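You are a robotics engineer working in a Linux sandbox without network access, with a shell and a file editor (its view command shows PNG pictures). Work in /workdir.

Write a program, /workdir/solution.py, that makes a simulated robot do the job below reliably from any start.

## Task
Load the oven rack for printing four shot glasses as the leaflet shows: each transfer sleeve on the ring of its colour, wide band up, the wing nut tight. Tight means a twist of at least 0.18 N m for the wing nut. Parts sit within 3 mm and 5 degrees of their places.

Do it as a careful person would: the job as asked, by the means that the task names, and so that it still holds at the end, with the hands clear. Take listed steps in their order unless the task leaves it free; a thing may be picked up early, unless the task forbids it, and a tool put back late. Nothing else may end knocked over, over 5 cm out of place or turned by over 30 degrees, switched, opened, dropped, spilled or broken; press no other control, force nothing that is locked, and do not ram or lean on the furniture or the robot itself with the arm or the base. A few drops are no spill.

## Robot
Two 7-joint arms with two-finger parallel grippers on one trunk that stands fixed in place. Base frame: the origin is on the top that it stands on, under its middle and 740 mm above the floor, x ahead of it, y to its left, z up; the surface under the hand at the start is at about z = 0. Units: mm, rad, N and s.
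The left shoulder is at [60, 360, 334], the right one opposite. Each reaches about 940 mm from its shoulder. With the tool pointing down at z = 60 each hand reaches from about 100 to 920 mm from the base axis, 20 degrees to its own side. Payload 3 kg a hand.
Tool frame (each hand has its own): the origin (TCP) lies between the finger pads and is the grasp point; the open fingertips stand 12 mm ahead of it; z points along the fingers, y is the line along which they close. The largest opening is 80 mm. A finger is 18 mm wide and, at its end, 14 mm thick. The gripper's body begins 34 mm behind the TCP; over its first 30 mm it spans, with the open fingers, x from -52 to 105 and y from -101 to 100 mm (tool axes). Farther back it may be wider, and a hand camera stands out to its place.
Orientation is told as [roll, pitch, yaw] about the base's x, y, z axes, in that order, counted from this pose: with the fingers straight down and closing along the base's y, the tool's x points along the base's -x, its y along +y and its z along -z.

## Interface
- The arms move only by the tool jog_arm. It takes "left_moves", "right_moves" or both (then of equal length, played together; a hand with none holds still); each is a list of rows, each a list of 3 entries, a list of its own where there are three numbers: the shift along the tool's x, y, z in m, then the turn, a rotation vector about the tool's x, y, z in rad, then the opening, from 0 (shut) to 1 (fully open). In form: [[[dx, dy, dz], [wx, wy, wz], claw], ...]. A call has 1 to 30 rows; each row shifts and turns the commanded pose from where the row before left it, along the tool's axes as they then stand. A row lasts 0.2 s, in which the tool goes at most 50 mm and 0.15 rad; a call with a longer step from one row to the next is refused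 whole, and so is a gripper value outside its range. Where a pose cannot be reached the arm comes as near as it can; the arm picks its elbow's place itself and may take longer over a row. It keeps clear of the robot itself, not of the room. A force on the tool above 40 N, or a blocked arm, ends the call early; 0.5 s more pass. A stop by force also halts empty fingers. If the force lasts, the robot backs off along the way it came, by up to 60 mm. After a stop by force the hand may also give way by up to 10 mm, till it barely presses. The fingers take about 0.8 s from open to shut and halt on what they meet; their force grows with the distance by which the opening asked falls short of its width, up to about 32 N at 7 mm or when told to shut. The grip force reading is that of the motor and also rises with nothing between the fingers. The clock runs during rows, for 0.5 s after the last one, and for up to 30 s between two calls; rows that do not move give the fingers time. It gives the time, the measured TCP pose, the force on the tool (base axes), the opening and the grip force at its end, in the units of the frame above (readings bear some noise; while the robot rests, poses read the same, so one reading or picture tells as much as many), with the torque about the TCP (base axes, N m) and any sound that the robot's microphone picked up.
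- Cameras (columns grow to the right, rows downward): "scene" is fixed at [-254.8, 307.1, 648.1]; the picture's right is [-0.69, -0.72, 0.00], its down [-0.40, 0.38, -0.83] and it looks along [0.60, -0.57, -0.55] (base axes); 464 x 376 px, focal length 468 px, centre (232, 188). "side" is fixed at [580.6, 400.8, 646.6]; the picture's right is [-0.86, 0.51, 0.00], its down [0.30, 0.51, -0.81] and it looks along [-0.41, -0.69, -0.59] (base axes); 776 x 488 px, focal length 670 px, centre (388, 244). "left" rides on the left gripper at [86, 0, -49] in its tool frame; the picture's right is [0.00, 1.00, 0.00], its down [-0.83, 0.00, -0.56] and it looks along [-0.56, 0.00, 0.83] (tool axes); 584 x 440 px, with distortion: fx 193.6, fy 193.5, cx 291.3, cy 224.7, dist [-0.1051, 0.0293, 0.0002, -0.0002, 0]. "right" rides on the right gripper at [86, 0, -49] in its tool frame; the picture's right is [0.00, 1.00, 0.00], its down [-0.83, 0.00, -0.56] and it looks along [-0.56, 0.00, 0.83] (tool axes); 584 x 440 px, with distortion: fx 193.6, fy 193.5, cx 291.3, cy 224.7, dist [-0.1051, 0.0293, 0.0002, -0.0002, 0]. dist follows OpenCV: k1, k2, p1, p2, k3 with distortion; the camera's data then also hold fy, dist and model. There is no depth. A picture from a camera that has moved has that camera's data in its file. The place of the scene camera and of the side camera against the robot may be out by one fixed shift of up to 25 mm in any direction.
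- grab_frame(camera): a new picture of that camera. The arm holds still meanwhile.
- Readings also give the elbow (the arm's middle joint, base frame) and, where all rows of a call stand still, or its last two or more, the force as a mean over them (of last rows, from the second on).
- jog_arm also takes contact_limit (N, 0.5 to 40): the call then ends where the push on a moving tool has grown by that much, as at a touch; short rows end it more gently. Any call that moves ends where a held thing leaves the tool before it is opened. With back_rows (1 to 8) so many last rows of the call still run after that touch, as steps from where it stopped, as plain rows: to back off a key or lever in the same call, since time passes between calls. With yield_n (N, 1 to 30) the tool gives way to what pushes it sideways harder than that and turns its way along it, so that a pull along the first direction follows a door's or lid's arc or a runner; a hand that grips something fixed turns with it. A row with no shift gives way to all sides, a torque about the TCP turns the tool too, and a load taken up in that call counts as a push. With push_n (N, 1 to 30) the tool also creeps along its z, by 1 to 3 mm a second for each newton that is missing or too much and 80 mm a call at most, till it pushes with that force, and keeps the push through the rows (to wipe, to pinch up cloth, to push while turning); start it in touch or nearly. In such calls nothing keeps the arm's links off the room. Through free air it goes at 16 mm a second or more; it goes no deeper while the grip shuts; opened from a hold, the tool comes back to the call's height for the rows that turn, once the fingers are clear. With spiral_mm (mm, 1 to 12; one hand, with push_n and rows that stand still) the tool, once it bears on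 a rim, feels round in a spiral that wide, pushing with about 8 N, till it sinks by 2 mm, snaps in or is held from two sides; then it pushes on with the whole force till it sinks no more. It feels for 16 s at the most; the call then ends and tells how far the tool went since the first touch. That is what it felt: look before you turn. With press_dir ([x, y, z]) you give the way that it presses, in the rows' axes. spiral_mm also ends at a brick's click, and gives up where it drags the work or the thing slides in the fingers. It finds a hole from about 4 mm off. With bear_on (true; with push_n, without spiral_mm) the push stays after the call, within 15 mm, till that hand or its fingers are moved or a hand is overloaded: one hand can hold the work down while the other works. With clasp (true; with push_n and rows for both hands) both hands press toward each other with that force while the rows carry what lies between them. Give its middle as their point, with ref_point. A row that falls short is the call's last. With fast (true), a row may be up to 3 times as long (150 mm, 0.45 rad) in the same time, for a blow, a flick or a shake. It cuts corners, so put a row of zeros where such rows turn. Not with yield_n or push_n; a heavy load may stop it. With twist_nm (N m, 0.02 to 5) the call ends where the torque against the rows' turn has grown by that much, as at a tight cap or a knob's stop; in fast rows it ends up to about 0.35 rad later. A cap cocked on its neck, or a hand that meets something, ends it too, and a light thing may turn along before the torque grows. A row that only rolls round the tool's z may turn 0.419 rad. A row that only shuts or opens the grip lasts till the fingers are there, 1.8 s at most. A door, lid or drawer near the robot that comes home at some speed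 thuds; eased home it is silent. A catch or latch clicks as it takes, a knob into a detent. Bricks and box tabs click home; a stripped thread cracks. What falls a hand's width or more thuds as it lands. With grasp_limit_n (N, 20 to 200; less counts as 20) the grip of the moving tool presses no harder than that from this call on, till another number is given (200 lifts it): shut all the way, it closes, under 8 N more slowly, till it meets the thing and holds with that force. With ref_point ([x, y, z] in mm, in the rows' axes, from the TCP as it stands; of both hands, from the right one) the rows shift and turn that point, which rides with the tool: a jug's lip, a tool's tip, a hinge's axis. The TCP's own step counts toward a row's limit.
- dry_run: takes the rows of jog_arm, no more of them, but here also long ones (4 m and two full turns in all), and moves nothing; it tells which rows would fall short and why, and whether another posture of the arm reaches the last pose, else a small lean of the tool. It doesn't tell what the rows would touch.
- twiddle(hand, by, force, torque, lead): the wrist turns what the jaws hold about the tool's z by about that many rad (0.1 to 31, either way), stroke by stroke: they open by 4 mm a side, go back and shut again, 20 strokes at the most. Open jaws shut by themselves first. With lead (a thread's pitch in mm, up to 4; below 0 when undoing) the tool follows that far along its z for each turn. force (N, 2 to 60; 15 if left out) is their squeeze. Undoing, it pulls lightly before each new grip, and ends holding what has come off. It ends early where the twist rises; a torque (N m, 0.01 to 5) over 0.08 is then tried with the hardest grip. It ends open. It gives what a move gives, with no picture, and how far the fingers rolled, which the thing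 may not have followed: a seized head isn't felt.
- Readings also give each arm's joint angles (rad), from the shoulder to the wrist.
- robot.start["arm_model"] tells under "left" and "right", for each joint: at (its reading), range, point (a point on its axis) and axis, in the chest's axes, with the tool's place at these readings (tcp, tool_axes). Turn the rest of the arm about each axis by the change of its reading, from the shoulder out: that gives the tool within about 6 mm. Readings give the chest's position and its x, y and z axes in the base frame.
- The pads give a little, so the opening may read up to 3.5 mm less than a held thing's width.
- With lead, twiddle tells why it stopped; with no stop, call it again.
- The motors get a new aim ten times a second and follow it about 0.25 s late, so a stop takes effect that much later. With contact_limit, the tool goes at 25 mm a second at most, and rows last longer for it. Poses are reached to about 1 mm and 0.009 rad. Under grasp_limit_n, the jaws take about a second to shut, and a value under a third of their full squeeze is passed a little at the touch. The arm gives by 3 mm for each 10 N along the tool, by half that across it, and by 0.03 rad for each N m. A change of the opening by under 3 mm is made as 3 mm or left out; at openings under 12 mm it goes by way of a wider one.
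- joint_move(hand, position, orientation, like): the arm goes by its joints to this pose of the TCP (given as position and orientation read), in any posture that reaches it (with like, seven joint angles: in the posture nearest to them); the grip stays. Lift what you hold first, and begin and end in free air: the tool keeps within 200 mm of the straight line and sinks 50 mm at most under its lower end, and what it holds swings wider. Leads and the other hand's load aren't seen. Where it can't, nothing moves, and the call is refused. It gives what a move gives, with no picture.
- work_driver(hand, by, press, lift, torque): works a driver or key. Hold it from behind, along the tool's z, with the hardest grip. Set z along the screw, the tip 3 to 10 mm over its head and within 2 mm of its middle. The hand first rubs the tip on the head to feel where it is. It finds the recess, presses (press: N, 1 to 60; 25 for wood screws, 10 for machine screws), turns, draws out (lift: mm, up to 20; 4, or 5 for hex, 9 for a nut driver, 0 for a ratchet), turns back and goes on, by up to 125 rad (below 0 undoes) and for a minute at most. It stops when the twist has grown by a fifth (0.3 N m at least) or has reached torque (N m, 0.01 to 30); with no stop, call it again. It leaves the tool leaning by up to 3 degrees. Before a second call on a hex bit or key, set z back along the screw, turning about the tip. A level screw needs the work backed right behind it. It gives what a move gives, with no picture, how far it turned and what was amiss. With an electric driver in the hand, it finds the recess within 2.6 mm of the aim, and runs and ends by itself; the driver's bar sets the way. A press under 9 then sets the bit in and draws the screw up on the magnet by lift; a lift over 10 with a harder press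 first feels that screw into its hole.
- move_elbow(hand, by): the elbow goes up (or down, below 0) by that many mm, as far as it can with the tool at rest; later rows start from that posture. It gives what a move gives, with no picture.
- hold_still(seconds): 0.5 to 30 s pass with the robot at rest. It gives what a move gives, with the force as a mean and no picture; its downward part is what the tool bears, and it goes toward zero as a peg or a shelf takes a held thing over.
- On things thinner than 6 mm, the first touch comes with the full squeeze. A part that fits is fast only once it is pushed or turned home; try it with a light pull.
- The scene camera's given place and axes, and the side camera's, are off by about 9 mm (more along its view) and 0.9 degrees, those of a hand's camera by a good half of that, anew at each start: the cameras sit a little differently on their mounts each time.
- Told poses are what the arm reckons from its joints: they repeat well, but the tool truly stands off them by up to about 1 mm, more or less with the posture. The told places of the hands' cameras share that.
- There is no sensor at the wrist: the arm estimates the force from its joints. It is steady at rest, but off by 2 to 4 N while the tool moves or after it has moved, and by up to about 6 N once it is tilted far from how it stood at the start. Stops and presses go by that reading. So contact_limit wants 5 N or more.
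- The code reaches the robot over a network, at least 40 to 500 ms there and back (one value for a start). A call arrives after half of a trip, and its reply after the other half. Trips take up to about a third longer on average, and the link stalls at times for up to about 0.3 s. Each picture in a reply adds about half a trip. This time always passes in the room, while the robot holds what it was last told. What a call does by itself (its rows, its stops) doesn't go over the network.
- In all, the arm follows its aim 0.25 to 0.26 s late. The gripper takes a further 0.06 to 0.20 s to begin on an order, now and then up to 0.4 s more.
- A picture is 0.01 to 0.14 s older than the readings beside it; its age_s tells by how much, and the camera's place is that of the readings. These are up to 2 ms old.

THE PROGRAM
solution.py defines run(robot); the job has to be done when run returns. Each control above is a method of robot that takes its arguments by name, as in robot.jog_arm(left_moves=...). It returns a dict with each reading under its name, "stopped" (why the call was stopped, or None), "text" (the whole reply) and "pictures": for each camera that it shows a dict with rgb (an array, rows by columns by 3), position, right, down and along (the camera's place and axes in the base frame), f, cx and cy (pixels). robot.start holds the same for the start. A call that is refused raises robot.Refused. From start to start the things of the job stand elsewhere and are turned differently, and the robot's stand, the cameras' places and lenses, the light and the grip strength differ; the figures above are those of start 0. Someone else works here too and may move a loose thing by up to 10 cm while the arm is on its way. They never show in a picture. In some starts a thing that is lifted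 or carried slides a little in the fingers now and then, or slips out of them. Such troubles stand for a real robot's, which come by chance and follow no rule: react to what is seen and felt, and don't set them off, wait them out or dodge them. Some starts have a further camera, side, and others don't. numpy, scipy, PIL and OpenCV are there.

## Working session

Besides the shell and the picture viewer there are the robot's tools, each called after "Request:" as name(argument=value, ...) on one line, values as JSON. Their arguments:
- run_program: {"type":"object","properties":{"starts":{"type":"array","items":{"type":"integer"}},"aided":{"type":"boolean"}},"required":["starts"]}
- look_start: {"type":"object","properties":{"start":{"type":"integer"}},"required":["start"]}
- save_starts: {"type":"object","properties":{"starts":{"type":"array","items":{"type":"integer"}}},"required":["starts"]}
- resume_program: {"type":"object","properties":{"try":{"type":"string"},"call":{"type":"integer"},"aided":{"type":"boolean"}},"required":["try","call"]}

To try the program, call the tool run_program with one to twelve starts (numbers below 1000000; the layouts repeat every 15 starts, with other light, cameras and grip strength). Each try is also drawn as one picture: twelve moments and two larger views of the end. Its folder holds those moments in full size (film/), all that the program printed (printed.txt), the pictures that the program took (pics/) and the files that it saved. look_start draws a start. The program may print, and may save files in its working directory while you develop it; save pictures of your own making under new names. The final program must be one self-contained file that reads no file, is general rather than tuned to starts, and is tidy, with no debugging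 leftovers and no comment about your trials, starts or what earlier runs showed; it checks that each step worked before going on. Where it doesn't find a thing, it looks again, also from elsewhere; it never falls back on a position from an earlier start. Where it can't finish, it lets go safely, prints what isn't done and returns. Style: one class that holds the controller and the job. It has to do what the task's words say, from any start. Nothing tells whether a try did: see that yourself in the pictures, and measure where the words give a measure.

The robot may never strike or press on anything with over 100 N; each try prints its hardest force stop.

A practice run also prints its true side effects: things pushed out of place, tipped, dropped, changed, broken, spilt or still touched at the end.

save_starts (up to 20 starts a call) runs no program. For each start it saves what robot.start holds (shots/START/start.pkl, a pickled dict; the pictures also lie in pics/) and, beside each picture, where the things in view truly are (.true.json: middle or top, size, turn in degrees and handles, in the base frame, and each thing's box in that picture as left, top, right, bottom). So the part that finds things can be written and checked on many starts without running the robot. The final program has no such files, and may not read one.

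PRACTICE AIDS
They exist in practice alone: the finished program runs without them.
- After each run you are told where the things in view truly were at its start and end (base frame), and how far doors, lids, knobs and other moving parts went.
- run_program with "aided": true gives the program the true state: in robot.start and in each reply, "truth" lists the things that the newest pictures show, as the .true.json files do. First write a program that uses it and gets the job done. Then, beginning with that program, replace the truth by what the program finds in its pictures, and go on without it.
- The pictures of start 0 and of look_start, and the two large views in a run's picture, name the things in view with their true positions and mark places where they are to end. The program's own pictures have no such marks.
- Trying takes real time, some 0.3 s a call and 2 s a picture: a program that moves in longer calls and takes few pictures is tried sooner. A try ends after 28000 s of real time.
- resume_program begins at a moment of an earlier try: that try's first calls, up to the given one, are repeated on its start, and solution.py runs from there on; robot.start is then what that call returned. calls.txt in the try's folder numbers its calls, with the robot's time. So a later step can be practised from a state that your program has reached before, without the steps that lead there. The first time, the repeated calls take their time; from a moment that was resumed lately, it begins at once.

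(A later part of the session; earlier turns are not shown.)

```bash
cd /workdir; cat src/e_job.py | head -250
```

```text
    # ---- handling one part ----

    def carry_to(self, foot, yaw, **options):
        """Moves the hand straight so that its part is square to the table at a place; False if it does not get there."""
        axes = turn(2, yaw) @ turn(1, self.held.lean) @ self.held.axes.T
        tcp = foot - axes @ self.held.foot
        return self.line(tcp, axes, **options) and length(self.pose()[0] - tcp) < 4

    def held_pose(self):
        tcp, axes = self.pose()
        return tcp + axes @ self.held.foot, axes @ self.held.axes

    def hangs(self):
        """Whether the fingers still have their part."""
        return abs(self.reading('width') - self.held.sort.width) < 3.5 and self.reading('finger_force') > 1.2

    def has_slid(self):
        return (PADS - self.held.foot) @ self.held.axes[:, 2] > self.held.sort.hold + 4

    def measure_held(self, view):
        """Finds how the part sits in the fingers; gives the quality of the fit."""
        held, (tcp, tool), view = self.held, self.pose(), copy(view)
        up, view.load = held.axes[:, 2], NO_BALLS
        frame = np.stack([np.cross((0, 1, 0), up), (0, 1, 0), up], 1)
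        spread = (2, 1, 1, .5, 1.5, .001 if held.name in ROUND else 2)

        def in_hand(p):
            spin = Rotation.from_rotvec(frame @ p[3:] / 50).as_matrix()
            return PADS + spin @ (held.foot - PADS) + frame @ p[:3], spin @ held.axes

        def fit(guess):
            def stage(p):
                foot, axes = in_hand(guess + p)
                return view, tcp + tool @ foot, tool @ axes

            fitted, quality = match([(held.name, NO_BALLS, stage)], spread, (6, 4, 2.5, 1.5, 1.5))
            return quality, guess + fitted

        quality, change = fit(np.zeros(6))
        if quality < .55:
            fits = [fit(np.array([0, 0, drop, 0, tilt, 0.])) for drop in range(5, -21, -5) for tilt in (-10, 0, 10)]
            merits = [found - .004 * abs(p[2]) - .012 * abs(p[4]) for found, p in fits]
            if max(merits) > quality + .04:
                quality, change = fit(fits[np.argmax(merits)][1])
        if quality > .33:
            held.foot, held.axes = in_hand(change)
        return quality, change

    def sight(self, part):
        """Looks whether a loose part is still about where it was, and takes over its place."""
        found = self.refit(part, [self.look()], (6, 4, 2.5, 1.5))
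        if found.quality > .35:
            put(part, found.foot, found.axes)
        return found.quality > .35

    def fetch(self, part, hold):
        """Takes a part from the table; True once it hangs in the fingers at the hover."""
        sort, way, axes = hold.sort, hold.pick, attitude(hold.pick.yaw, hold.pick.pitch)
        if not self.travel(way.q):
            return False
        self.grip(sort.opening)
        grasp, start = thing(part.name, PADS, part.yaw, part.lean), part.yaw
        grasp.axes, grasp.sort = axes.T @ grasp.axes, sort
        grasp.foot = PADS - sort.hold * grasp.axes[:, 2] - (0, hold.side * sort.aside, 0)

        def reach(height, **options):
            tool = part.axes @ grasp.axes.T
            tcp = part.foot + height * UP - tool @ grasp.foot
            return self.line(tcp, tool, **options) and length(self.pose()[0] - tcp) < 4

        there = self.sight(part) and reach(25) and self.sight(part) and reach(22) and reach(0, contact_limit=7)
        self.held = grasp
        if there:
            self.grip(sort.squeeze)
            there = self.hangs()
        if not there:
            self.grip(sort.opening)
        foot = self.held_pose()[0]
        self.carry_to(np.array([*foot[:2], max(foot[2], clear_height(part))]), part.yaw, step=8.)
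        self.carry_to(way.hover, start)
        if there and self.hangs():
            self.parts = [other for other in self.parts if other is not part]
            self.measure_held(self.look())
            return True
        self.held = None
        return False

    def aim(self, seat):
        """Measures the rack and the held part in one picture; gives the place for the part's foot, or None if the rack is gone."""
        view = self.look()
        self.measure_held(view)
        rack = self.refit(self.rack, [view], (6, 4, 2.5, 1.5), rise=1)
        rings = self.rack.foot + np.vstack(SHAPES['rack'].rims) @ self.rack.axes.T
        if rack.quality > .4:
            self.move_rack(rack)
        elif in_sight(view, rings, self.blockers()).mean() > .25:
            return None
        return self.goal(self.held.name, seat).foot

    def insert(self, seat, yaw):
        """Lowers the held part onto its peg or rod; True once it is down."""
        sort = SORTS[self.held.name]
        for attempt in range(4):
            for _ in range(4):
                foot = self.aim(seat)
                if foot is None or not self.hangs():
                    return False
                above = foot + (sort.entry + 7 - sort.seat) * UP
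                now, axes = self.held_pose()
                if length((now - above) * (1, 1, .1)) < .5 and length(axes[:2, 2]) < .02:
                    break
                self.carry_to(above, yaw)
            down = foot + (sort.release - sort.seat) * UP
            if self.carry_to(above - 11 * UP, yaw, step=2.5, contact_limit=6):
                self.carry_to(down - 1.5 * UP, yaw, contact_limit=6)
            elif attempt and not sort.soft:
                self.jog([(np.zeros(3), np.zeros(3))] * 3, push_n=8, spiral_mm=3, press_dir=(-UP @ self.pose()[1]).tolist())
                self.measure_held(self.look())
                self.carry_to(self.held_pose()[0], yaw)
            if self.held_pose()[0][2] < down[2] + min((sort.entry - sort.release) / 3, 7):
                return True
            self.carry_to(above, yaw, step=8.)
        return False

    def stand(self, foot, yaw):
        """Lowers the held part onto the table; True once it is down."""
        self.measure_held(self.look())
        self.carry_to(foot + 25 * UP, yaw)
        self.carry_to(foot - UP, yaw, contact_limit=6)
        return self.held_pose()[0][2] < foot[2] + 20

    def deliver(self, part, goal, way, yaw):
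        """Takes the held part to a place, lets go of it there and draws back; True if it is seen there."""
        sort = self.held.sort
        if not (self.travel(way.q) and self.hangs()):
            return False
        self.held.lean = goal.lean
        down = self.insert(goal.seat, yaw) if goal.seat else self.stand(goal.foot, yaw)
        foot = self.held_pose()[0]
        if down:
            self.grip(sort.opening)
        self.carry_to(np.array([*foot[:2], max(foot[2], clear_height(goal))]), yaw)
        self.carry_to(way.hover, yaw)
        if not down:
            return False
        self.held, part.seat, part.lean = None, goal.seat, goal.lean
        view, foot[2] = self.look(), goal.foot[2]
        spins = np.arange(-12, 12) * np.pi / 48 if part.name == 'cross' else [0.]
        found = max((self.refit(thing(part.name, foot, yaw + spin, goal.lean), [view]) for spin in spins),
                    key=lambda fit: fit.quality)
        put(part, foot, found.axes)
        self.parts.append(part)
        return found.quality > .25

    def transfer(self, part, goal, hold):
        """Takes a part to a place on the rack or on the table, else back; True if it is seen at the goal."""
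        yaw = hold.place.yaw + part.yaw - hold.pick.yaw
        if part.name == 'cross':
            yaw = yaw - fold(yaw - goal.yaw, np.pi / 2)
        if self.fetch(part, hold) and self.has_slid() and self.deliver(part, copy(part), hold.pick, part.yaw):
            self.fetch(part, hold)
        way = hold.place if self.held else hold.pick
        if self.held and self.deliver(part, goal, way, yaw):
            return True
        self.mishaps.append(way.q)
        if self.held and self.hangs():
            self.deliver(part, copy(part), hold.pick, part.yaw)
        if self.held and self.hangs():
            raise Unfinished(f'a {part.name} could not be put down')
        self.held = None
        self.grip(hold.sort.opening)
        return False

    def free_spots(self, part):
        """Places amid those where parts have stood, well apart and in easy reach, with the most room around them."""
        spots = table_points(0, 10).reshape(-1, 3)
        hull = cv2.convexHull(np.float32(self.ground))
        known = np.array([cv2.pointPolygonTest(hull, spot[:2], True) for spot in spots]) > -25
        spots = spots[known & (abs(length((spots - SHOULDER)[:, :2]) - 350) < 130) & (self.off_rack(spots) > 45)]
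        room = self.room_gap(np.hstack([spots + 40 * UP, np.zeros((len(spots), 1))])[:, None], self.posts(part))
        chosen = []
        for spot in spots[np.argsort(-room)][:(room > SORTS[part.name].radius + 15).sum()]:
            if all(length(spot - other) > 40 for other in chosen):
                chosen.append(spot)
        return chosen[:12]

    def access(self, part, options, posts):
        """How well the hand gets at a part, summed over some holds."""
        return sum(np.clip(max(way.ease for way in self.strokes(part, hold, posts)), 0, .5) for hold in options)

    def relay(self, part, goal, least):
        """A free spot from where a part can be taken in a better hold, and the hold to get it there; or None.

        A part on its side is stood up, or else laid down where it can be stood up from.
        """
        stands = [thing(part.name, spot, np.arctan2(*(spot - SHOULDER)[1::-1])) for spot in self.free_spots(part)]
        stops = [(stand, goal) for stand in stands]
        posts = self.posts(part)
        if not stands or self.access(part, holds(part), posts) <= least / 2:
            return None
        if part.lean:
            upright = max(stands, key=lambda stand: self.access(stand, holds(part)[:4], posts))
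            beds = [lying(part.name, stand.foot, yaw) for stand in stands for yaw in YAWS[::4]]
            stops += [(bed, upright) for bed in beds if self.room_gap(balls_of(bed), posts) > 5]
        for stop, end in stops:
            first = self.plan_transfer(part, stop)
            if first and first.ease > least:
                second = self.plan_transfer(stop, end, part)
                if second and second.ease > least:
                    return stop, first
        return None

    def plan_nudge(self, part, posts):
        """The way to push a part that lies on its side to where it can be taken, with the shut fingers."""
        best, sort = SimpleNamespace(ease=0.), SORTS[part.name]
        for distance, quarter in product((30, 55, 85), range(4)) if part.lean else ():
            push = heading(part.yaw + quarter * np.pi / 2)
            beds = [lying(part.name, middle_of(part) + share * distance * push, part.yaw) for share in (.4, .7, 1)]
            if min(self.room_gap(balls_of(bed), posts) for bed in beds) < self.leeway + 2:
                continue
            access = self.access(beds[-1], holds(part), posts)
            edge = middle_of(part) * (1, 1, 0) - (sort.radius if quarter % 2 else sort.height / 2) * push + 22 * UP
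            for pitch in np.radians([0, 25, 42, 58]) if access > best.ease else ():
                behind, ahead = edge - (19 + 14 * pitch) * push, edge + (distance - 12) * push
                points = np.array([behind + 140 * UP, behind, ahead, ahead + 110 * UP])
                axes = attitude(YAWS, pitch)
                ease, q = self.postures(np.tile(points, (len(YAWS), 1, 1)), axes, 0, posts)
                ease = np.minimum(ease, access) * (ball_gap(placed(hand_balls(self.hand, 0), axes, behind), balls_of(part)) > 2)
                if ease.max() > best.ease:
                    best = SimpleNamespace(ease=ease.max(), q=q[ease.argmax()], axes=axes[ease.argmax()], points=points)
        return best

    def nudge(self, part):
        way = self.plan_nudge(part, self.posts(part))
        if way.ease > 0 and self.travel(way.q):
            self.grip(0)
            if self.line(way.points[1], way.axes, contact_limit=7):
                self.line(way.points[2], way.axes, contact_limit=7)
            self.line(self.pose()[0] + 110 * UP)

    def plan_clearing(self, part):
        """A loose neighbour that keeps the hand from a part, a free spot for it, and the hold; or None."""
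        others = sorted((other for other in self.parts if not other.seat and other is not part),
                        key=lambda other: length(other.foot - middle_of(part)))
        rooms = [self.posts(part, *others[:count]) for count in range(5)]
        gains = np.diff([self.access(part, holds(part), posts) or self.plan_nudge(part, posts).ease for posts in rooms])
        for other in (other for other, gain in zip(others, gains) if gain > .15):
            for spot in self.free_spots(other):
                stop = thing(other.name, spot, other.yaw)
```

```bash
cd /workdir; cat src/e_job.py | tail -n +251; cat src/f_tail.py
```

```text
                hold = length(spot - middle_of(part)) > 160 and self.plan_transfer(other, stop)
                if hold:
                    return other, stop, hold
        return None

    def shift_rack(self, to):
        """Lifts the rack a little by its rod and stands it at a place close by; True if it is seen afterwards."""
        best = (.15,)
        posts = self.posts()
        posts = posts[length(posts[:, :2] - self.rack.foot[:2]) > 8]
        for pitch in np.radians([34, 26, 42, 50]):
            axes = attitude(YAWS, pitch)
            pads = np.array([(*self.rack.foot[:2], 150), (*self.rack.foot[:2], ROD_HOLD), (*to, ROD_HOLD), (*to, 150)])
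            ease, q = self.postures(pads - apply(axes, PADS)[:, None], axes, 30, posts)
            best = max(best, (ease.max(), axes[ease.argmax()], q[ease.argmax()]), key=lambda option: option[0])
        if len(best) == 1 or not self.travel(best[2]):
            return True
        self.grip(30)
        if not self.sight_rack():
            return False
        start, there, lead = self.rack.foot, np.array([*to, 0.]), ROD_HOLD * UP - best[1] @ PADS
        if self.line(start + lead + 30 * UP, best[1]) and self.line(start + lead, best[1], contact_limit=7):
            self.grip(0, grasp_limit_n=20)
            if self.grip(0, grasp_limit_n=200) > 4:
                self.line(start + lead + 7 * UP, step=3.)
                self.line(there + lead + 7 * UP, step=4.)
                self.line(there + lead - UP, step=2.)
            self.grip(30)
        foot = (self.pose()[0] - lead) * (1, 1, 0)
        self.line(foot + lead + 45 * UP, best[1])
        self.shifted = self.shifted + (foot - start)[:2]
        self.move_rack(thing('rack', foot, self.rack.yaw))
        return self.sight_rack()

    def sight_rack(self):
        rack = self.refit(self.rack, [self.look()], (8, 6, 4, 2.5, 1.5))
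        if rack.quality > .4:
            self.move_rack(rack)
        return rack.quality > .4

    # ---- the wing nut ----

    def plan_turning(self, nut):
        """The yaw and posture above the nut from which the hand, pointing down, can roll by half a turn."""
        points = np.tile(nut.foot + np.outer([75, 16, 8], UP), (len(YAWS), 1, 1))
        posts = self.posts(nut)
        ease, q = self.postures(points, attitude(YAWS, 0), 56, posts[length(posts[:, :2] - nut.foot[:2]) > 8], np.pi + .1)
        return SimpleNamespace(ease=ease.max(), q=q[ease.argmax()], yaw=YAWS[ease.argmax()])

    def nut_views(self, way):
        """Three pictures over half a turn of the hand above the nut."""
        if not self.travel(way.q):
            raise Unfinished('the hand has no way to the wing nut')
        views = [self.look()]
        for _ in range(2):
            self.roll(np.pi / 2)
            views.append(self.look())
        return views

    def spot_nut(self, views):
        """The nut's height and yaw on its rod, by its colour."""
        yaws, feet = np.arange(0, np.pi, .05), self.rack.foot + np.outer(np.arange(92, 122, .5), UP)
        points = feet[:, None, None] + BRASS @ inverse(turn(2, yaws))
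        score = np.mean([sample(likeness(chroma(view.rgb) - view.white, 'brass').astype(np.float32), project(view, points))
                         for view in views], (0, 3))
        height, yaw = np.unravel_index(cv2.GaussianBlur(score, (0, 0), 1.5).argmax(), score.shape)
        if score[height, yaw] < .6:
            raise Unfinished('the wing nut is not to be seen on its rod')
        return thing('nut', feet[height], yaws[yaw], seat='rod')

    def run_down(self, tcp, spare):
        """Turns the nut by half turns until it holds the twist. spare: the roll that is left for the first stroke."""
        stalls = 0
        for _ in range(30):
            if self.grip(0) < 10:
                break
            made = self.roll(spare, .13, twist_nm=.3)
            stalls = stalls + 1 if self.now['stopped'] and made < .25 else 0
            if self.now['stopped']:
                made += self.roll(min(spare - made, .1), .05)
            spare, loaded = spare - made, self.reading('wrist_torque')[2]
            self.grip(56)
            if loaded - self.reading('wrist_torque')[2] > TIGHT or stalls == 3:
                return True
            if spare < .1:
                spare -= self.roll(-np.pi)
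                self.line(tcp, attitude(self.reading('orientation')[2], 0))
        self.grip(56)
        return False

    def tighten(self):
        """Tightens the wing nut with the left hand, which has the room to roll above it."""
        if not self.travel(AWAY):
            raise Unfinished('the right arm cannot make room at the wing nut')
        self.hand = 'left'
        way = self.plan_turning(next(part for part in self.parts if part.name == 'nut'))
        if way.ease <= 0:
            raise Unfinished('the hand has no room to turn the wing nut')
        self.grip(56)
        views = self.nut_views(way)
        self.find_rack(views)
        nut = loose = self.spot_nut(views)
        for _ in range(3):
            spare = (nut.yaw - way.yaw) % np.pi
            self.roll(-spare)
            tcp, axes = self.on_rack(0, 0, NUT_SEAT + 15.5), attitude(way.yaw + spare - np.pi, 0)
            tight = self.line(tcp + 32 * UP, axes) and self.line(tcp, axes, contact_limit=7) and self.run_down(tcp, spare)
            self.line(self.pose()[0] + 65 * UP)
            nut = self.spot_nut(self.nut_views(way))
            if tight and nut.foot[2] < loose.foot[2] - 3:
                return
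        raise Unfinished('the wing nut is not tight')

    # ---- the job ----

    def seats(self, name):
        """The places of a sort on the rack, the nearest to the arm first."""
        if name in ('cross', 'nut'):
            return ['rod']
        return sorted(PEGS, key=lambda colour: length((self.on_rack(*PEGS[colour], 0) - SHOULDER)[:2]))

    def goal(self, name, seat):
        return thing(name, self.on_rack(*PEGS.get(seat, (0, 0)), SORTS[name].seat),
                     self.rack.yaw + np.pi / 4 * (name == 'cross'), seat=seat)

    def in_place(self, part):
        """Whether a part is on its seat, and the cross square over the glasses."""
        return part.seat and (part.name != 'cross' or abs(fold(part.yaw - self.goal('cross', 'rod').yaw, np.pi / 2)) < ASKEW)

    def open_seats(self, name):
        taken = [part.seat for part in self.parts if part.name == name and self.in_place(part)]
        return [seat for seat in self.seats(name) if seat not in taken]

    def plan_next(self, name):
        """The handiest transfer that brings a part of a sort nearer to one of the open seats; or None."""
        loose = sorted((part for part in self.parts if part.name == name and not self.in_place(part)),
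                       key=lambda part: -length((part.foot - SHOULDER)[:2]))
        pairs = [(part, self.goal(name, seat)) for seat in self.open_seats(name) for part in loose if part.colour in (False, seat)]
        if not pairs:
            return None
        options = []
        for part, goal in pairs if name == 'sleeve' else pairs[:len(loose)]:
            hold = None if part.lean and name == 'wrap' else self.plan_transfer(part, goal)
            options.append((hold.ease if hold else -1, part, goal, hold))
            if options[-1][0] > .5:
                break
        ease, part, goal, hold = max(options, key=lambda option: option[0])
        if ease < .25 and not part.seat:
            goal, hold = self.relay(part, goal, max(ease + .15, 0)) or (goal, hold)
        return (part, goal, hold) if hold else self.plan_clearing(part)

    def load_next(self, name):
        """Makes the next transfer, at need with less than the usual margins; False if things are not as thought."""
        plan = self.plan_next(name)
        while not plan and self.leeway < 4:
            self.leeway += 2
            plan = self.plan_next(name)
        done = plan and self.transfer(*plan)
        self.leeway = 0.
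        for part in self.parts:
            if part.name == name and not plan:
                self.nudge(part)
        return done

    def inspect(self, name):
        """Whether all parts of a sort are seen on their seats from around the rack."""
        views = self.views_from(RACK_STATIONS, self.rack.foot)
        return all(self.shows(part, views) for part in self.parts if part.name == name)

    def load_all(self, name):
        """One step of the leaflet."""
        to = self.plan_rack_shift() if name != 'nut' else None
        if to is not None and not self.shift_rack(to):
            self.survey()
        setbacks = 0
        for _ in range(20):
            if not self.open_seats(name):
                if name == 'nut' or self.inspect(name):
                    return
            elif self.load_next(name):
                continue
            setbacks += 1
            if setbacks > 6:
                break
            self.survey(name)
            if not self.open_seats(name):
                return
        raise Unfinished(f'a {name} is not to be seen' if self.missing(name) else f'a {name} would not go on the rack')

    def withdraw(self):
        """Stands down whatever is still held and takes the hand out of the way."""
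        if self.held and self.hangs():
            self.line(self.pose()[0] - self.held_pose()[0][2] * UP, contact_limit=6)
            self.grip(self.held.sort.opening)
        self.held, tcp = None, self.pose()[0]
        self.line(np.array([*tcp[:2], max(tcp[2], 180)]), contact_limit=15)
        self.travel(PARKED)

    def run(self):
        steps = [f'put on every {name}' for name in SORTS] + ['tighten the wing nut']
        try:
            for hand in SIDE:
                self.hand = hand
                self.line(np.array([*self.pose()[0][:2], max(self.pose()[0][2], 380)]))
            self.travel(PARKED)
            self.hand = 'right'
            self.survey()
            for name in SORTS:
                self.load_all(name)
                steps.pop(0)
            self.tighten()
            print('The rack is loaded and the wing nut is tight.')
        except (Unfinished, self.robot.Refused) as reason:
            print(f'Stopped: {reason}. Not done: {", ".join(steps)}.')
        self.withdraw()


def run(robot):
    RackLoader(robot).run()
```

```bash
cd /workdir; cat src/c_see.py
```

```text
    # ---- seeing ----

    def look(self):
        """A picture from the hand's camera, with all that is needed to measure in it."""
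        picture = self.robot.grab_frame(camera=self.hand)['pictures'][self.hand]
        rgb = cv2.GaussianBlur(picture['rgb'].astype(np.float32), (0, 0), .6)
        shade = np.log(rgb + 20)
        tcp, axes = self.pose()
        finger = FINGER + [0, self.reading('width') / 2, 0, 1.5]
        robot = [placed(np.vstack([finger, finger * [1, -1, 1, 1]]), axes, tcp), self.other_arm()]
        robot += arm_balls(self.hand, self.reading('joint angles'))[:3]
        told = Rotation.from_matrix(np.stack([picture[key] for key in ('right', 'down', 'along')], 1)).as_matrix()
        view = SimpleNamespace(
            rgb=rgb, told=(picture['position'], told), focal=(picture['f'], picture['fy']), dist=picture['dist'],
            centre=(picture['cx'] - .5, picture['cy'] - .5), robot=np.vstack(robot), load=placed(self.load(), axes, tcp),
            floor=np.median(length(shade[2:] - shade[:-2])), grey=np.median(rgb[::4, ::4]),
            white=np.median(chroma(rgb[::4, ::4]), (0, 1)))
        return remount(view, self.mount[self.hand])

    def views_from(self, stations, origin=(0, 0, 0)):
        """Pictures from those stations (x, y, z, yaw, pitch in degrees) that the hand can get to."""
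        views = []
        for x, y, z, yaw, pitch in stations:
            axes = attitude(np.radians(yaw + np.array([0, -12, 12])), np.radians(pitch))
            points = (np.add(origin, (x, y, z)) - axes @ EYE)[:, None]
            ease, q = self.postures(points, axes, self.opening[self.hand], self.posts())
            if ease.max() > .3 and self.travel(q[(ease - [0, .2, .2]).argmax()]):
                views.append(self.look())
        return views

    def blockers(self, *left_out):
        """The balls of all known parts that may hide something."""
        return np.vstack([NO_BALLS] + [balls_of(part) for part in self.parts
                                       if not any(part is other for other in left_out)])

    def refit(self, item, views, reaches=(4, 2.5, 1.5), rise=.001, tilt=.001):
        """A copy of a thing, moved to where the pictures show it, with the quality of the fit."""
        def stage(view):
            return lambda p: (view, item.foot + p[:3], Rotation.from_rotvec(p[3:] / 50).as_matrix() @ item.axes)

        blockers, found = self.blockers(item), copy(item)
        views = sorted((view for view in views if in_sight(view, item.foot[None] + 10 * UP)[0]),
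                       key=lambda view: length(view.eye - item.foot))[:8] or views[:1]
        spread = (8, 8, rise, tilt, tilt, 8 if item.lean or item.name not in ROUND else .001)
        fitted, found.quality = match([(item.name, blockers, stage(view)) for view in views], spread, reaches)
        put(found, *stage(None)(fitted)[1:])
        return found

    def spot_rack(self, views):
        """Where the four coloured rings most likely lie."""
        layers = [from_above(view, PLATE) for view in views]
        tint = blend([(chroma(rgb) - view.white, weight) for view, (rgb, weight) in zip(views, layers)])
        rings = {}
        for colour in PEGS:
            like = likeness(tint, colour).astype(np.float32)
            rings[colour] = cv2.filter2D(like, -1, disc(24, 36)) - cv2.filter2D(like, -1, disc(39, 47))
        best = (-1, None)
        for yaw in np.radians(np.arange(0, 360, 2)):
            scores = np.array([np.roll(rings[colour], -np.rint(turn(2, yaw)[:2, :2] @ peg / CELL).astype(int), (0, 1))
                               for colour, peg in PEGS.items()])
            score = scores.mean(0) + scores.min(0)
            if score.max() > best[0]:
                best = score.max(), thing('rack', next(peaks(score, 1, 0))[0], fold(yaw))
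        return best[1]

    def calibrate(self, rack, views):
        """Fits the rack, with its load, and the camera's seat on the hand together; False if they are not borne out."""
        def stage(view, item, mount):
            return lambda p: (remount(view, mount + p[3:]),
                              rack.foot + (*p[:2], 0) + turn(2, p[2] / 100) @ (item.foot - rack.foot),
                              turn(2, p[2] / 100) @ item.axes)

        before, fits = self.rack, []
        self.move_rack(rack)
        items = [rack] + [part for part in self.parts if part.seat and part.name in ('wrap', 'cross')]
        for tilt in [np.zeros(3), *circle(3.5, 0, count=8)]:
            mount = self.mount[self.hand] + (0, 0, 0, *tilt)
            sights = [(item.name, self.blockers(item), stage(view, item, mount)) for view in views for item in items]
            fits.append((*match(sights, [30] * 3 + [10] * 3 + [2] * 3, (8, 6, 4, 3, 2, 1.5, 1.5)), mount))
            if fits[-1][1] > .55:
                break
        fitted, quality, mount = max(fits, key=lambda fit: fit[1])
        if quality < .4:
            self.move_rack(before)
            return False
        self.mount[self.hand] = mount + fitted[3:]
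        self.move_rack(thing('rack', rack.foot + (*fitted[:2], 0), rack.yaw + fitted[2] / 100))
        views[:] = [remount(view, self.mount[self.hand]) for view in views]
        return True

    def find_rack(self, views):
        return len(views) > 2 and (self.rack and self.calibrate(self.rack, views) or self.calibrate(self.spot_rack(views), views))

    def move_rack(self, rack):
        """Takes over a new place of the rack, for all that sits on it too."""
        for part in self.parts:
            if part.seat:
                change = rack.axes @ self.rack.axes.T
                put(part, rack.foot + change @ (part.foot - self.rack.foot), change @ part.axes)
        self.rack = rack

    def spot_parts(self, views, name, count):
        """Up to so many parts of a sort that stand on the table: by rim and colour, then by their whole outline."""
        z = {'cross': 2., 'nut': 12.}.get(name, SORTS[name].height)
        inside = blend([(np.dstack([chroma(rgb) - view.white, rgb.mean(2) / view.grey]), weight)
                        for view in views for rgb, weight in [from_above(view, z)]])
        inside = cv2.filter2D(inside.astype(np.float32), -1, disc(0, .8 * SORTS[name].radius))
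        tint, grey = inside[..., :2], inside[..., 2]
        colours = np.array([likeness(tint, colour) for colour in PEGS])
        suits = {'glass': (grey > .6) & (length(tint) < .25), 'sleeve': colours.max(0) > .3,
                 'nut': likeness(tint, 'brass') > .3}.get(name, (grey < .75) & (length(tint) < .3))
        yaws, field = [0.] if name in ROUND else np.arange(0, 2 * np.pi / SORTS[name].fold, .08), edges_from_above(views, z)
        scores = np.array([outline_score(field, thing(name, (0, 0, 0), yaw)) for yaw in yaws])
        score, turned, colour = scores.max(0) * (suits & (self.off_rack(table_points(0)) > 5)), scores.argmax(0), colours.argmax(0)
        found, kept = [], []
        for foot, cell in peaks(score, count + 3, 25):
            part = self.refit(thing(name, foot, yaws[turned[cell]], colour=name == 'sleeve' and list(PEGS)[colour[cell]]), views)
            part.quality += .3 * score[cell]
            if score[cell] > .2 and part.quality > .57:
                found.append(part)
        for part in sorted(found, key=lambda part: -part.quality):
            if all(length(part.foot - other.foot) > 25 and (not part.colour or part.colour != other.colour) for other in kept):
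                kept.append(part)
        return kept[:count]

    def spot_fallen(self, views, name):
        """A round part that lies on its side, if there is one; takes more pictures of its ends."""
        sort, places = SORTS[name], table_points(0)
        yaws, field = np.arange(0, np.pi, .07), edges_from_above(views, sort.radius)
        scores = np.array([outline_score(field, lying(name, (0, 0), yaw)) for yaw in yaws])
        taken = np.vstack([self.blockers(), self.clutter[self.clutter[:, 3] > 2 * sort.radius + 12]])[:, :2]
        free = (cKDTree(taken).query(places[..., :2])[0] > sort.radius + 4) & (places[..., 1] > self.wall + sort.radius - 8)
        near = cKDTree(self.ground).query(places[..., :2])[0] < 130
        score, turned = scores.max(0) * (free & near & (self.off_rack(places) > 5)), scores.argmax(0)
        colour = name == 'sleeve' and min(set(PEGS) - {part.colour for part in self.parts})
        found = [self.refit(lying(name, middle + along * heading(yaw), yaw, colour), views, (6, 4, 2.5, 1.5, 1.5))
                 for middle, cell in peaks(score, 16, 12) for yaw in [yaws[turned[cell]]] for along in (-12, 0, 12)]
        part = max(found, key=lambda part: part.quality)
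        if part.quality < .42:
            return []
        views += self.views_from([(*out * heading(part.yaw)[:2], z, 0, 34) for out, z in END_STATIONS], middle_of(part))
        part = self.refit(part, views)
        return [max(part, end_for_end(part), key=lambda way: self.topness(way, views))] if part.quality > .5 else []

    def walls(self, part, views, heights):
        """The chroma and the brightness of a round part's wall at some heights, for each picture that shows it there."""
        for view in views:
            eye = (view.eye - part.foot) @ part.axes - heights[-1] * UP
            rim = (SORTS[part.name].radius + .5) * heading(np.arctan2(eye[1], eye[0]) + np.linspace(-.4, .4, 5))
            points = part.foot + (rim + np.outer(heights, UP)[:, None]) @ part.axes.T
            seen = in_sight(view, points, self.blockers(part))
            if length(eye[:2]) > .3 * length(eye) and seen.mean() > .6:
                rgb = sample(view.rgb, project(view, points))[seen]
                yield chroma(rgb) - view.white, rgb.max(-1).mean() / view.grey

    def topness(self, part, views):
        """How much a lying part's top looks like one: a sleeve has its wide band there, a glass no shadowed mouth."""
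        if part.name == 'sleeve':
            return np.median([length(tint).mean() - .5 for tint, _ in self.walls(part, views, BAND)] or 0)
        points, marks = part.foot + np.array([[(x, y, 80) for y in (-5, 0, 5)] for x in (-8, 10)]) @ part.axes.T, []
        for view in views:
            ray = view.eye - points[0, 1]
            if ray @ part.axes[:, 2] > .3 * length(ray) and in_sight(view, points, self.blockers()).all():
                upper, lower = sample(view.rgb, project(view, points))
                marks.append(np.log(upper.mean() / lower.mean()))
        return np.median(marks or 0)

    def shows(self, part, views):
        """Whether the pictures bear out a part on its seat: a sleeve by its wide band, a wrap by its dark, plain wall."""
        if part.name == 'sleeve':
            return np.median([likeness(tint, part.seat).mean() for tint, _ in self.walls(part, views, BAND)] or 1) > .25
        if part.name == 'wrap':
            return np.median([light + 2 * length(tint).mean() for tint, light in self.walls(part, views, MOTIF)] or 0) < .75
        return self.refit(part, views, rise=3).quality > .35

    def off_rack(self, points):
        return (abs((points - self.rack.foot) @ self.rack.axes)[..., :2] - PLATE_HALF).max(-1)

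    def find_wall(self, views):
        """The first long line on the table beyond the rack and the parts, else a line just beyond them."""
        outermost = min(item.foot[1] for item in self.parts + [self.rack])
        field, places = edges_from_above(views, 0), table_points(0)
        lines = cv2.blur(-field[abs(places[:, 0, 0] - 300) < 220, :, 0].mean(0)[None], (3, 1))[0]
        lines[places[0, :, 1] > outermost - 25] = 0
        return places[0, lines.argmax(), 1] + 3 if lines.max() > .4 else outermost - 45

    def map_clutter(self, views):
        """Upright posts that cover all else that stands on the table; specks in the air are left out."""
        clouds = [stereo(view, sorted(views, key=lambda other: length(other.eye - view.eye)
                                      + 200 * length(other.axes[:, 2] - view.axes[:, 2]))[1:5]) for view in views]
        sure = [cloud[cKDTree(np.vstack(clouds[:k] + clouds[k + 1:])).query(cloud, 4)[0][:, -1] < 7]
                for k, cloud in enumerate(clouds)]
        points = np.vstack(sure)
        points = points[(points[:, 2] > 12) & (self.off_rack(points) > 14) & (points[:, 1] > self.wall + 25)
                        & (length(points[:, :2] - SHOULDER[:2]) > 130) & (length(points[:, :2] + SHOULDER[:2] * (-1, 1)) > 130)]
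        known = self.blockers()
        points = points[(length(points[:, None, :2] - known[:, :2]) - known[:, 3]).min(1, initial=99) > 13]
        points = points[cKDTree(points).query(points, 12)[0][:, -1] < 15]
        uncovered, posts = points[np.argsort(-points[:, 2])], []
        while len(uncovered):
            x, y, z = uncovered[0]
            radius = 6 + z / 16
            if np.ptp(points[length(points[:, :2] - (x, y)) < 3 * radius], axis=0).max() > z / 4:
                posts.append((x, y, radius, z + 3))
            uncovered = uncovered[length(uncovered[:, :2] - (x, y)) > 1.4 * radius]
        return np.reshape(posts, (-1, 4))

    def survey(self, doubted=None):
        """Finds the rack, the loose parts and all that is in the way, each time from somewhat different places.

        doubted: a sort whose seated parts have to be seen again.
        """
        self.parts = [part for part in self.parts if part.seat]
        self.clutter, offset = np.vstack([self.clutter, UNSEEN]), self.random.uniform(-20, 20, 3) * bool(self.rack)
        views = self.views_from(HIGH_STATIONS, offset)
        if not self.find_rack(views):
            views += self.views_from(SPARE_STATIONS, offset)
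            if not self.find_rack(views):
                raise Unfinished('the rack is not to be seen')
        high = len(views)
        views += self.views_from(RACK_STATIONS, self.rack.foot)
        self.calibrate(self.rack, views)
        self.parts = [part for part in self.parts if part.name != doubted or self.shows(part, views)]
        for spare in (SPARE_STATIONS, ()):
            self.parts = [part for part in self.parts if part.seat]
            for name in ('sleeve', 'wrap', 'cross', 'nut', 'glass'):
                self.parts += self.spot_parts(views, name, self.missing(name)) if self.missing(name) else []
            if not any(map(self.missing, SORTS)):
                break
            views += self.views_from(spare, offset)
        for part in self.parts:
            if not part.seat:
                found = self.refit(part, views, (2, 1.5))
                propped = self.refit(part, views, (8, 6, 4, 2.5, 1.5), rise=8, tilt=8)
                if propped.quality > found.quality + .12 and propped.foot[2] > 2:
                    found = propped
                put(part, found.foot, found.axes)
                self.ground = np.vstack([self.ground, part.foot[:2]])
        self.wall = self.find_wall(views)
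        self.clutter = self.map_clutter(views[:high])
        for name in filter(self.missing, ROUND):
            self.parts += self.spot_fallen(views, name)
            self.clutter = self.map_clutter(views[:high])

    def missing(self, name):
        return len(self.seats(name)) - sum(part.name == name for part in self.parts)
```

```bash
cd /workdir; cat src/b_see.py
```

```text
def project(view, points):
    """The pixels of points; those behind the camera land far outside the picture."""
    local = (points - view.eye) @ view.axes
    depth = np.maximum(local[..., 2], .01)
    x, y = local[..., 0] / depth, local[..., 1] / depth
    k1, k2, p1, p2, k3 = view.dist
    square = np.minimum(x * x + y * y, 4.5)
    gain = 1 + square * (k1 + square * (k2 + square * k3)) + 2 * (p1 * y.clip(-3, 3) + p2 * x.clip(-3, 3))
    flat = np.stack([x * gain + p2 * square, y * gain + p1 * square], -1)
    return (flat * view.focal + view.centre).clip(-9e3, 9e3)


def sample(image, pixels):
    """The image's values at pixels; zero outside it."""
    grid = pixels.reshape(-1, pixels.shape[-2], 2).astype(np.float32)
    return cv2.remap(image, grid, None, cv2.INTER_LINEAR).reshape(pixels.shape[:-1] + image.shape[2:])


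def shadowed(eye, points, balls):
    """Which points lie behind one of the balls."""
    rays, centres = points - eye, balls[:, :3] - eye
    far = length(rays)[..., None]
    along = np.minimum(rays / far @ centres.T, far)
    return (((centres ** 2).sum(1) - along * (2 * rays / far @ centres.T - along) < balls[:, 3] ** 2) & (along > 0)).any(-1)


def chroma(rgb):
    shade = np.log(rgb + 8)
    return shade[..., [0, 2]] - shade[..., 1:2]


def likeness(tint, name):
    """How near chroma values come to a named colour: 0 to 1."""
    own = np.array(TINTS[name], np.float32)
    along = tint @ own / length(own)
    aside = tint[..., 0] * own[1] / length(own) - tint[..., 1] * own[0] / length(own)
    return np.clip(along / length(own) / .4 - .5, 0, 1) * np.exp(-(aside / (.28 * np.maximum(along, .05))) ** 2 / 2)


def edge_field(rgb, floor):
    """Edge strength (0 to 1) with the doubled angle of its normal, as two channels."""
    shade = np.log(rgb + 20)
    dx, dy = (cv2.Sobel(shade, cv2.CV_32F, axis, 1 - axis, scale=1 / 8) for axis in (0, 1))
    tensor = cv2.GaussianBlur(np.dstack([(dx * dx - dy * dy).sum(2), 2 * (dx * dy).sum(2), (dx * dx + dy * dy).sum(2)]),
                              (0, 0), .8)
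    return tensor[..., :2] / (tensor[..., 2:] + floor ** 2)


def circle(radius, z, centre=(0, 0), count=48):
    return heading(np.arange(count) * 2 * np.pi / count) * radius + (*centre, z)


def slab(corners, normal):
    return np.vstack([np.add(corners, normal), np.subtract(corners, normal)]).astype(float)


def shape(solids, rims=(), bore=None):
    """solids: convex point sets; rims: closed lines on top; bore: the upper and lower rim of a tube."""
    return SimpleNamespace(solids=solids, rims=list(rims), bore=bore)


def tube(inner, outer, height):
    return shape([np.vstack([circle(outer, 0), circle(outer, height)])], [circle(outer, height)],
                 (circle(inner, height), circle(inner, 0)))


BAR = [(x * reach, y * half, 1.5) for reach, half in ((66, 9), (69.5, 7.5), (71, 4)) for x in (-1, 1) for y in (-1, 1)]
WING = [(x, 0, z) for x, z in ((8, 1), (14.8, 5.9), (17.6, 8.7), (19.7, 12.4), (20.7, 16.2), (20.2, 19.5), (18.5, 21.6),
                              (15.9, 22), (12.9, 20.7), (10, 17.9), (7.9, 14.3), (6.9, 10.4))]
BRASS = np.vstack([circle(6.6, 12, count=12), [(side * x, 0, z) for side in (-1, 1) for x, z in
                                               ((11, 8), (11, 15), (14, 10), (14, 18), (17, 12), (17, 19), (18.5, 16))]])
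ROUND = ('glass', 'sleeve', 'wrap')
SHAPES = {
    'glass': shape([np.vstack([circle(19, 0), circle(19, 78), circle(17.5, 80)])], [circle(18.5, 79.4)]),
    'sleeve': tube(19.9, 20.4, 74),
    'wrap': tube(22, 26, 64),
    'cross': shape([slab(BAR, (0, 0, 1.5)), slab(BAR, (0, 0, 1.5))[:, [1, 0, 2]], np.vstack([circle(13, 0), circle(13, 16)])],
                   [circle(13, 16), circle(5, 16)]),
    'nut': shape([np.vstack([circle(9, 0), circle(9, 12.2)]), slab(WING, (0, 1.8, 0)), slab(WING, (0, 1.8, 0)) * (-1, 1, 1)],
                 [circle(9, 12.2), circle(4.3, 12.2)]),
    'rack': shape([], [circle(RING_RADIUS, PLATE, peg) for peg in PEGS.values()])}


def outline(name, eye, spacing):
    """Points along the edges of a shape that show from an eye, and their tangents, in the shape's frame."""
    form = SHAPES[name]
    if name in ROUND and eye[2] < 0:
        mirror, top = np.array([1, 1, -1]), SORTS[name].height * UP
        points, tangents = outline(name, top + eye * mirror, spacing)
        return top + points * mirror, tangents * mirror
    gaze = np.linalg.svd([eye - (0, 0, 20)])[2]

    def flat(points):
        local = (points - eye) @ gaze.T
        return local[:, 1:] / abs(local[:, :1])

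    def along(corners):
        closed = np.vstack([corners, corners[:1]])
        run = np.r_[0, np.cumsum(length(np.diff(flat(closed), axis=0)))]
        at = np.linspace(0, run[-1], max(int(run[-1] / spacing), 8), endpoint=False)
        before, after = (np.stack([np.interp((at + step) % run[-1], run, line) for line in closed.T], 1)
                         for step in (-spacing / 3, spacing / 3))
        return np.hstack([(before + after) / 2, after - before])

    def depth(points, corners):
        """How far inside the corners' outline the points appear."""
        hull = cv2.convexHull(flat(corners).astype(np.float32))[:, 0].astype(float)
        sides = np.roll(hull, -1, 0) - hull
        inward = sides[:, ::-1] * (-1, 1) / (length(sides)[:, None] + 1e-12)
        return (flat(points[:, :3]) @ inward.T - (hull * inward).sum(1)).min(1)

    edges = []
    for solid in form.solids:
        edge = along(solid[cv2.convexHull(flat(solid).astype(np.float32), returnPoints=False)[:, 0]])
        for other in form.solids:
            edge = edge[(depth(edge, other) < -spacing / 4) | (other is solid)]
        edges.append(edge)
    for rim in form.rims if eye[2] > form.rims[0][0, 2] else ():
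        edge = along(rim)
        edges.append(edge[depth(edge, form.solids[0]) > spacing] if len(form.solids) == 1 else edge)
    if form.bore and eye[2] > form.bore[0][0, 2]:
        top, foot = map(along, form.bore)
        edges += [top[depth(top, form.solids[0]) > spacing], foot[depth(foot, form.bore[0]) > spacing]]
    edges = np.vstack(edges)
    return edges[:, :3], edges[:, 3:] / length(edges[:, 3:])[:, None]


def edge_offsets(view, points, tangents, reach):
    """Searches across an outline for edges: their pixels, the normals and the edges' strengths (0 to 1)."""
    pixels = project(view, points)
    ahead = project(view, points + .1 * tangents) - pixels
    ahead /= length(ahead)[:, None] + 1e-9
    normals = ahead[:, ::-1] * (1, -1)
    steps = np.arange(-reach - 1.5, reach + 1.6, .5)
    across = pixels[:, None] + steps[:, None] * normals[:, None]
    profile = np.mean([sample(view.rgb, across + side * ahead[:, None]) for side in (-1.2, 0, 1.2)], 0)
    slope = length((profile[:, 3:] - profile[:, :-3]) / (profile.mean(1, keepdims=True) + 20)) / 1.5
    steps = (steps[3:] + steps[:-3])[1:-1] / 2
    left, middle, right = slope[:, :-2], slope[:, 1:-1], slope[:, 2:]
    merit = np.sqrt(middle) * np.exp(-(steps / reach) ** 2) * (middle >= np.maximum(left, right))
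    best = np.arange(len(points)), merit.argmax(1)
    left, middle, right = left[best], middle[best], right[best]
    offset = steps[best[1]] + np.clip((left - right) / (left - 2 * middle + right - 1e-9) / 4, -.25, .25)
    strength = (merit[best] > 0) * middle ** 4 / (middle ** 4 + (1.3 * view.floor) ** 4)
    return pixels + offset[:, None] * normals, normals, strength


def in_sight(view, points, blockers=NO_BALLS):
    inside = (abs(project(view, points) - FRAME / 2) < FRAME / 2 - 4).all(-1)
    return inside & ~shadowed(view.eye, points, np.vstack([view.robot, view.load, blockers]))


def remount(view, mount):
    """The view from where the camera truly sits: shifted (mm) and turned (0.01 rad) off its told place."""
    eye, axes = view.told
    return SimpleNamespace(**{**vars(view), 'eye': eye + axes @ mount[:3],
                              'axes': axes @ Rotation.from_rotvec(mount[3:] / 100).as_matrix()})


def match(sights, spread, reaches):
    """Fits outlines to the edges in pictures; gives the parameters and the share of the outlines that is borne out.

    sights: (shape, blockers, stage), where stage(parameters) gives a view and the shape's foot and axes.
    spread: how far from zero each parameter is expected. reaches: the search width of each round, in pixels.
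    """
    params, steps = np.zeros(len(spread)), np.eye(len(spread)) * .01

    def misses(at, stage, points, pixels, normals):
        view, foot, axes = stage(at)
        return ((project(view, foot + points @ axes.T) - pixels) * normals).sum(1)

    for reach in reaches:
        miss, slope, strength = [np.zeros(0)], [np.zeros((0, len(spread)))], [np.zeros(0)]
        for name, blockers, stage in sights:
            view, foot, axes = stage(params)
            points, tangents = outline(name, (view.eye - foot) @ axes, .01)
            seen = in_sight(view, foot + points @ axes.T, blockers)
            if seen.sum() > 5:
                *edges, weight = edge_offsets(view, foot + points[seen] @ axes.T, tangents[seen] @ axes.T, reach)
                miss.append(misses(params, stage, points[seen], *edges))
                slope.append(np.stack([misses(params + step, stage, points[seen], *edges) - miss[-1]
                                       for step in steps], 1) / .01)
                strength.append(weight)
        miss, slope, strength = map(np.concatenate, (miss, slope, strength))
        prior, change = .5 / np.square(spread), np.zeros(len(spread))
        for scale in np.geomspace(reach, reach / 4, 6):
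            weighted = slope.T * strength / (1 + ((miss + slope @ change) / scale) ** 2) ** 2
            change = -np.linalg.solve(weighted @ slope + np.diag(prior), weighted @ miss + prior * params)
        params = params + change
    return params, (strength * np.exp(-(miss + slope @ change) ** 2 / .8)).sum() / (len(miss) + 15)


def table_points(z, step=1):
    grid = np.mgrid[AREA[0]:AREA[1]:CELL * step, AREA[2]:AREA[3]:CELL * step]
    return np.stack([*grid, np.full(grid.shape[1:], z)], -1)


def from_above(view, z):
    """The picture laid on the level plane at a height, and how much it counts at each cell."""
    rgb = sample(view.rgb, project(view, table_points(z)))
    coarse = table_points(z, 4) + (1.5 * CELL, 1.5 * CELL, 0)
    weight = in_sight(view, coarse) * (300 / length(coarse - view.eye)).clip(0, 1.4) ** 2
    return rgb, cv2.resize(cv2.erode(weight.astype(np.float32), None), rgb.shape[1::-1])


def blend(layers):
    """The weighted mean of (layer, weight) pairs."""
    return sum(layer * weight[..., None] for layer, weight in layers) / (sum(weight for _, weight in layers) + .05)[..., None]


def edges_from_above(views, z):
    return blend([(edge_field(rgb, .6 * view.floor), weight) for view in views for rgb, weight in [from_above(view, z)]])


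def outline_score(field, item):
    """How well the edges seen from above bear out a thing, when that is shifted from the origin to each cell."""
    points, tangents = (at @ item.axes.T for at in outline(item.name, (UP * 1e3 + 1e-3 - item.foot) @ item.axes, 5e-4))
    kernel, angle = np.zeros((101, 101, 2), np.float32), 2 * np.arctan2(tangents[:, 1], tangents[:, 0])
    cells = np.rint((points + item.foot)[:, :2] / CELL + 50).astype(int)
    np.add.at(kernel, tuple(cells.T), -heading(angle)[:, :2] / len(angle))
    return sum(cv2.filter2D(field[..., k], -1, kernel[..., k]) for k in (0, 1))


def disc(inner, outer):
    reach = int(outer / CELL) + 1
    away = np.hypot(*np.mgrid[-reach:reach + 1, -reach:reach + 1]) * CELL
    kernel = ((away >= inner) & (away < outer)).astype(np.float32)
    return kernel / kernel.sum()


def peaks(score, count, apart):
    """The places (x, y, 0) and cells of the highest scores that lie apart."""
    score, places = score.copy(), table_points(0)
    for _ in range(count):
        cell = np.unravel_index(score.argmax(), score.shape)
        yield places[cell], cell
        score[length(places - places[cell]) < apart] = -9


def stereo(view, others):
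    """The points of one picture whose depth the other pictures agree on."""
    across, down = np.mgrid[-1.6:1.6:.0065, -1.1:1.1:.0065]
    rays = np.stack([across, down, np.ones_like(down)], -1)
    lens = np.linalg.inv([[0, .0065, -1.6], [.0065, 0, -1.1], [0, 0, 1]])

    def detail(source):
        points = source.eye + 150 * rays @ source.axes.T
        shade = sample(np.log(source.rgb.mean(2) + 20), project(source, points))
        seen = cv2.resize(in_sight(source, points[::4, ::4]).astype(np.float32), shade.shape[::-1])
        shade -= cv2.GaussianBlur(shade, (0, 0), 2)
        power = cv2.blur(shade * shade, (7, 7)) + (.25 * source.floor) ** 2
        return np.dstack([shade / np.sqrt(power), cv2.erode(seen, np.ones((7, 7)))]).astype(np.float32)

    own, layers = detail(view), [detail(other) for other in others]
    depths, scores = 1 / np.arange(1 / 800, 1 / 130, 3.5e-5), []
    for depth in depths:
        total = 0
        for other, layer in zip(others, layers):
            onto = other.axes.T @ (view.axes + np.outer(view.eye - other.eye, UP) / depth)
            layer = cv2.warpPerspective(layer, lens @ onto @ np.linalg.inv(lens), own.shape[1::-1],
                                        flags=cv2.INTER_LINEAR | cv2.WARP_INVERSE_MAP)
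            total = total + np.dstack([layer[..., 0] * own[..., 0] * layer[..., 1], layer[..., 1]])
        scores.append(cv2.blur(total[..., 0] / np.maximum(total[..., 1], 2), (7, 7))[::2, ::2])
    scores = np.array(scores)
    best = scores.argmax(0)
    rival = np.where(abs(np.arange(len(depths))[:, None, None] - best) > 3, scores, 0).max(0)
    sure = (scores.max(0) > np.maximum(.5, rival + .18)) & (own[::2, ::2, 1] > .99)
    return view.eye + (rays[::2, ::2][sure] * depths[best[sure], None]) @ view.axes.T
```

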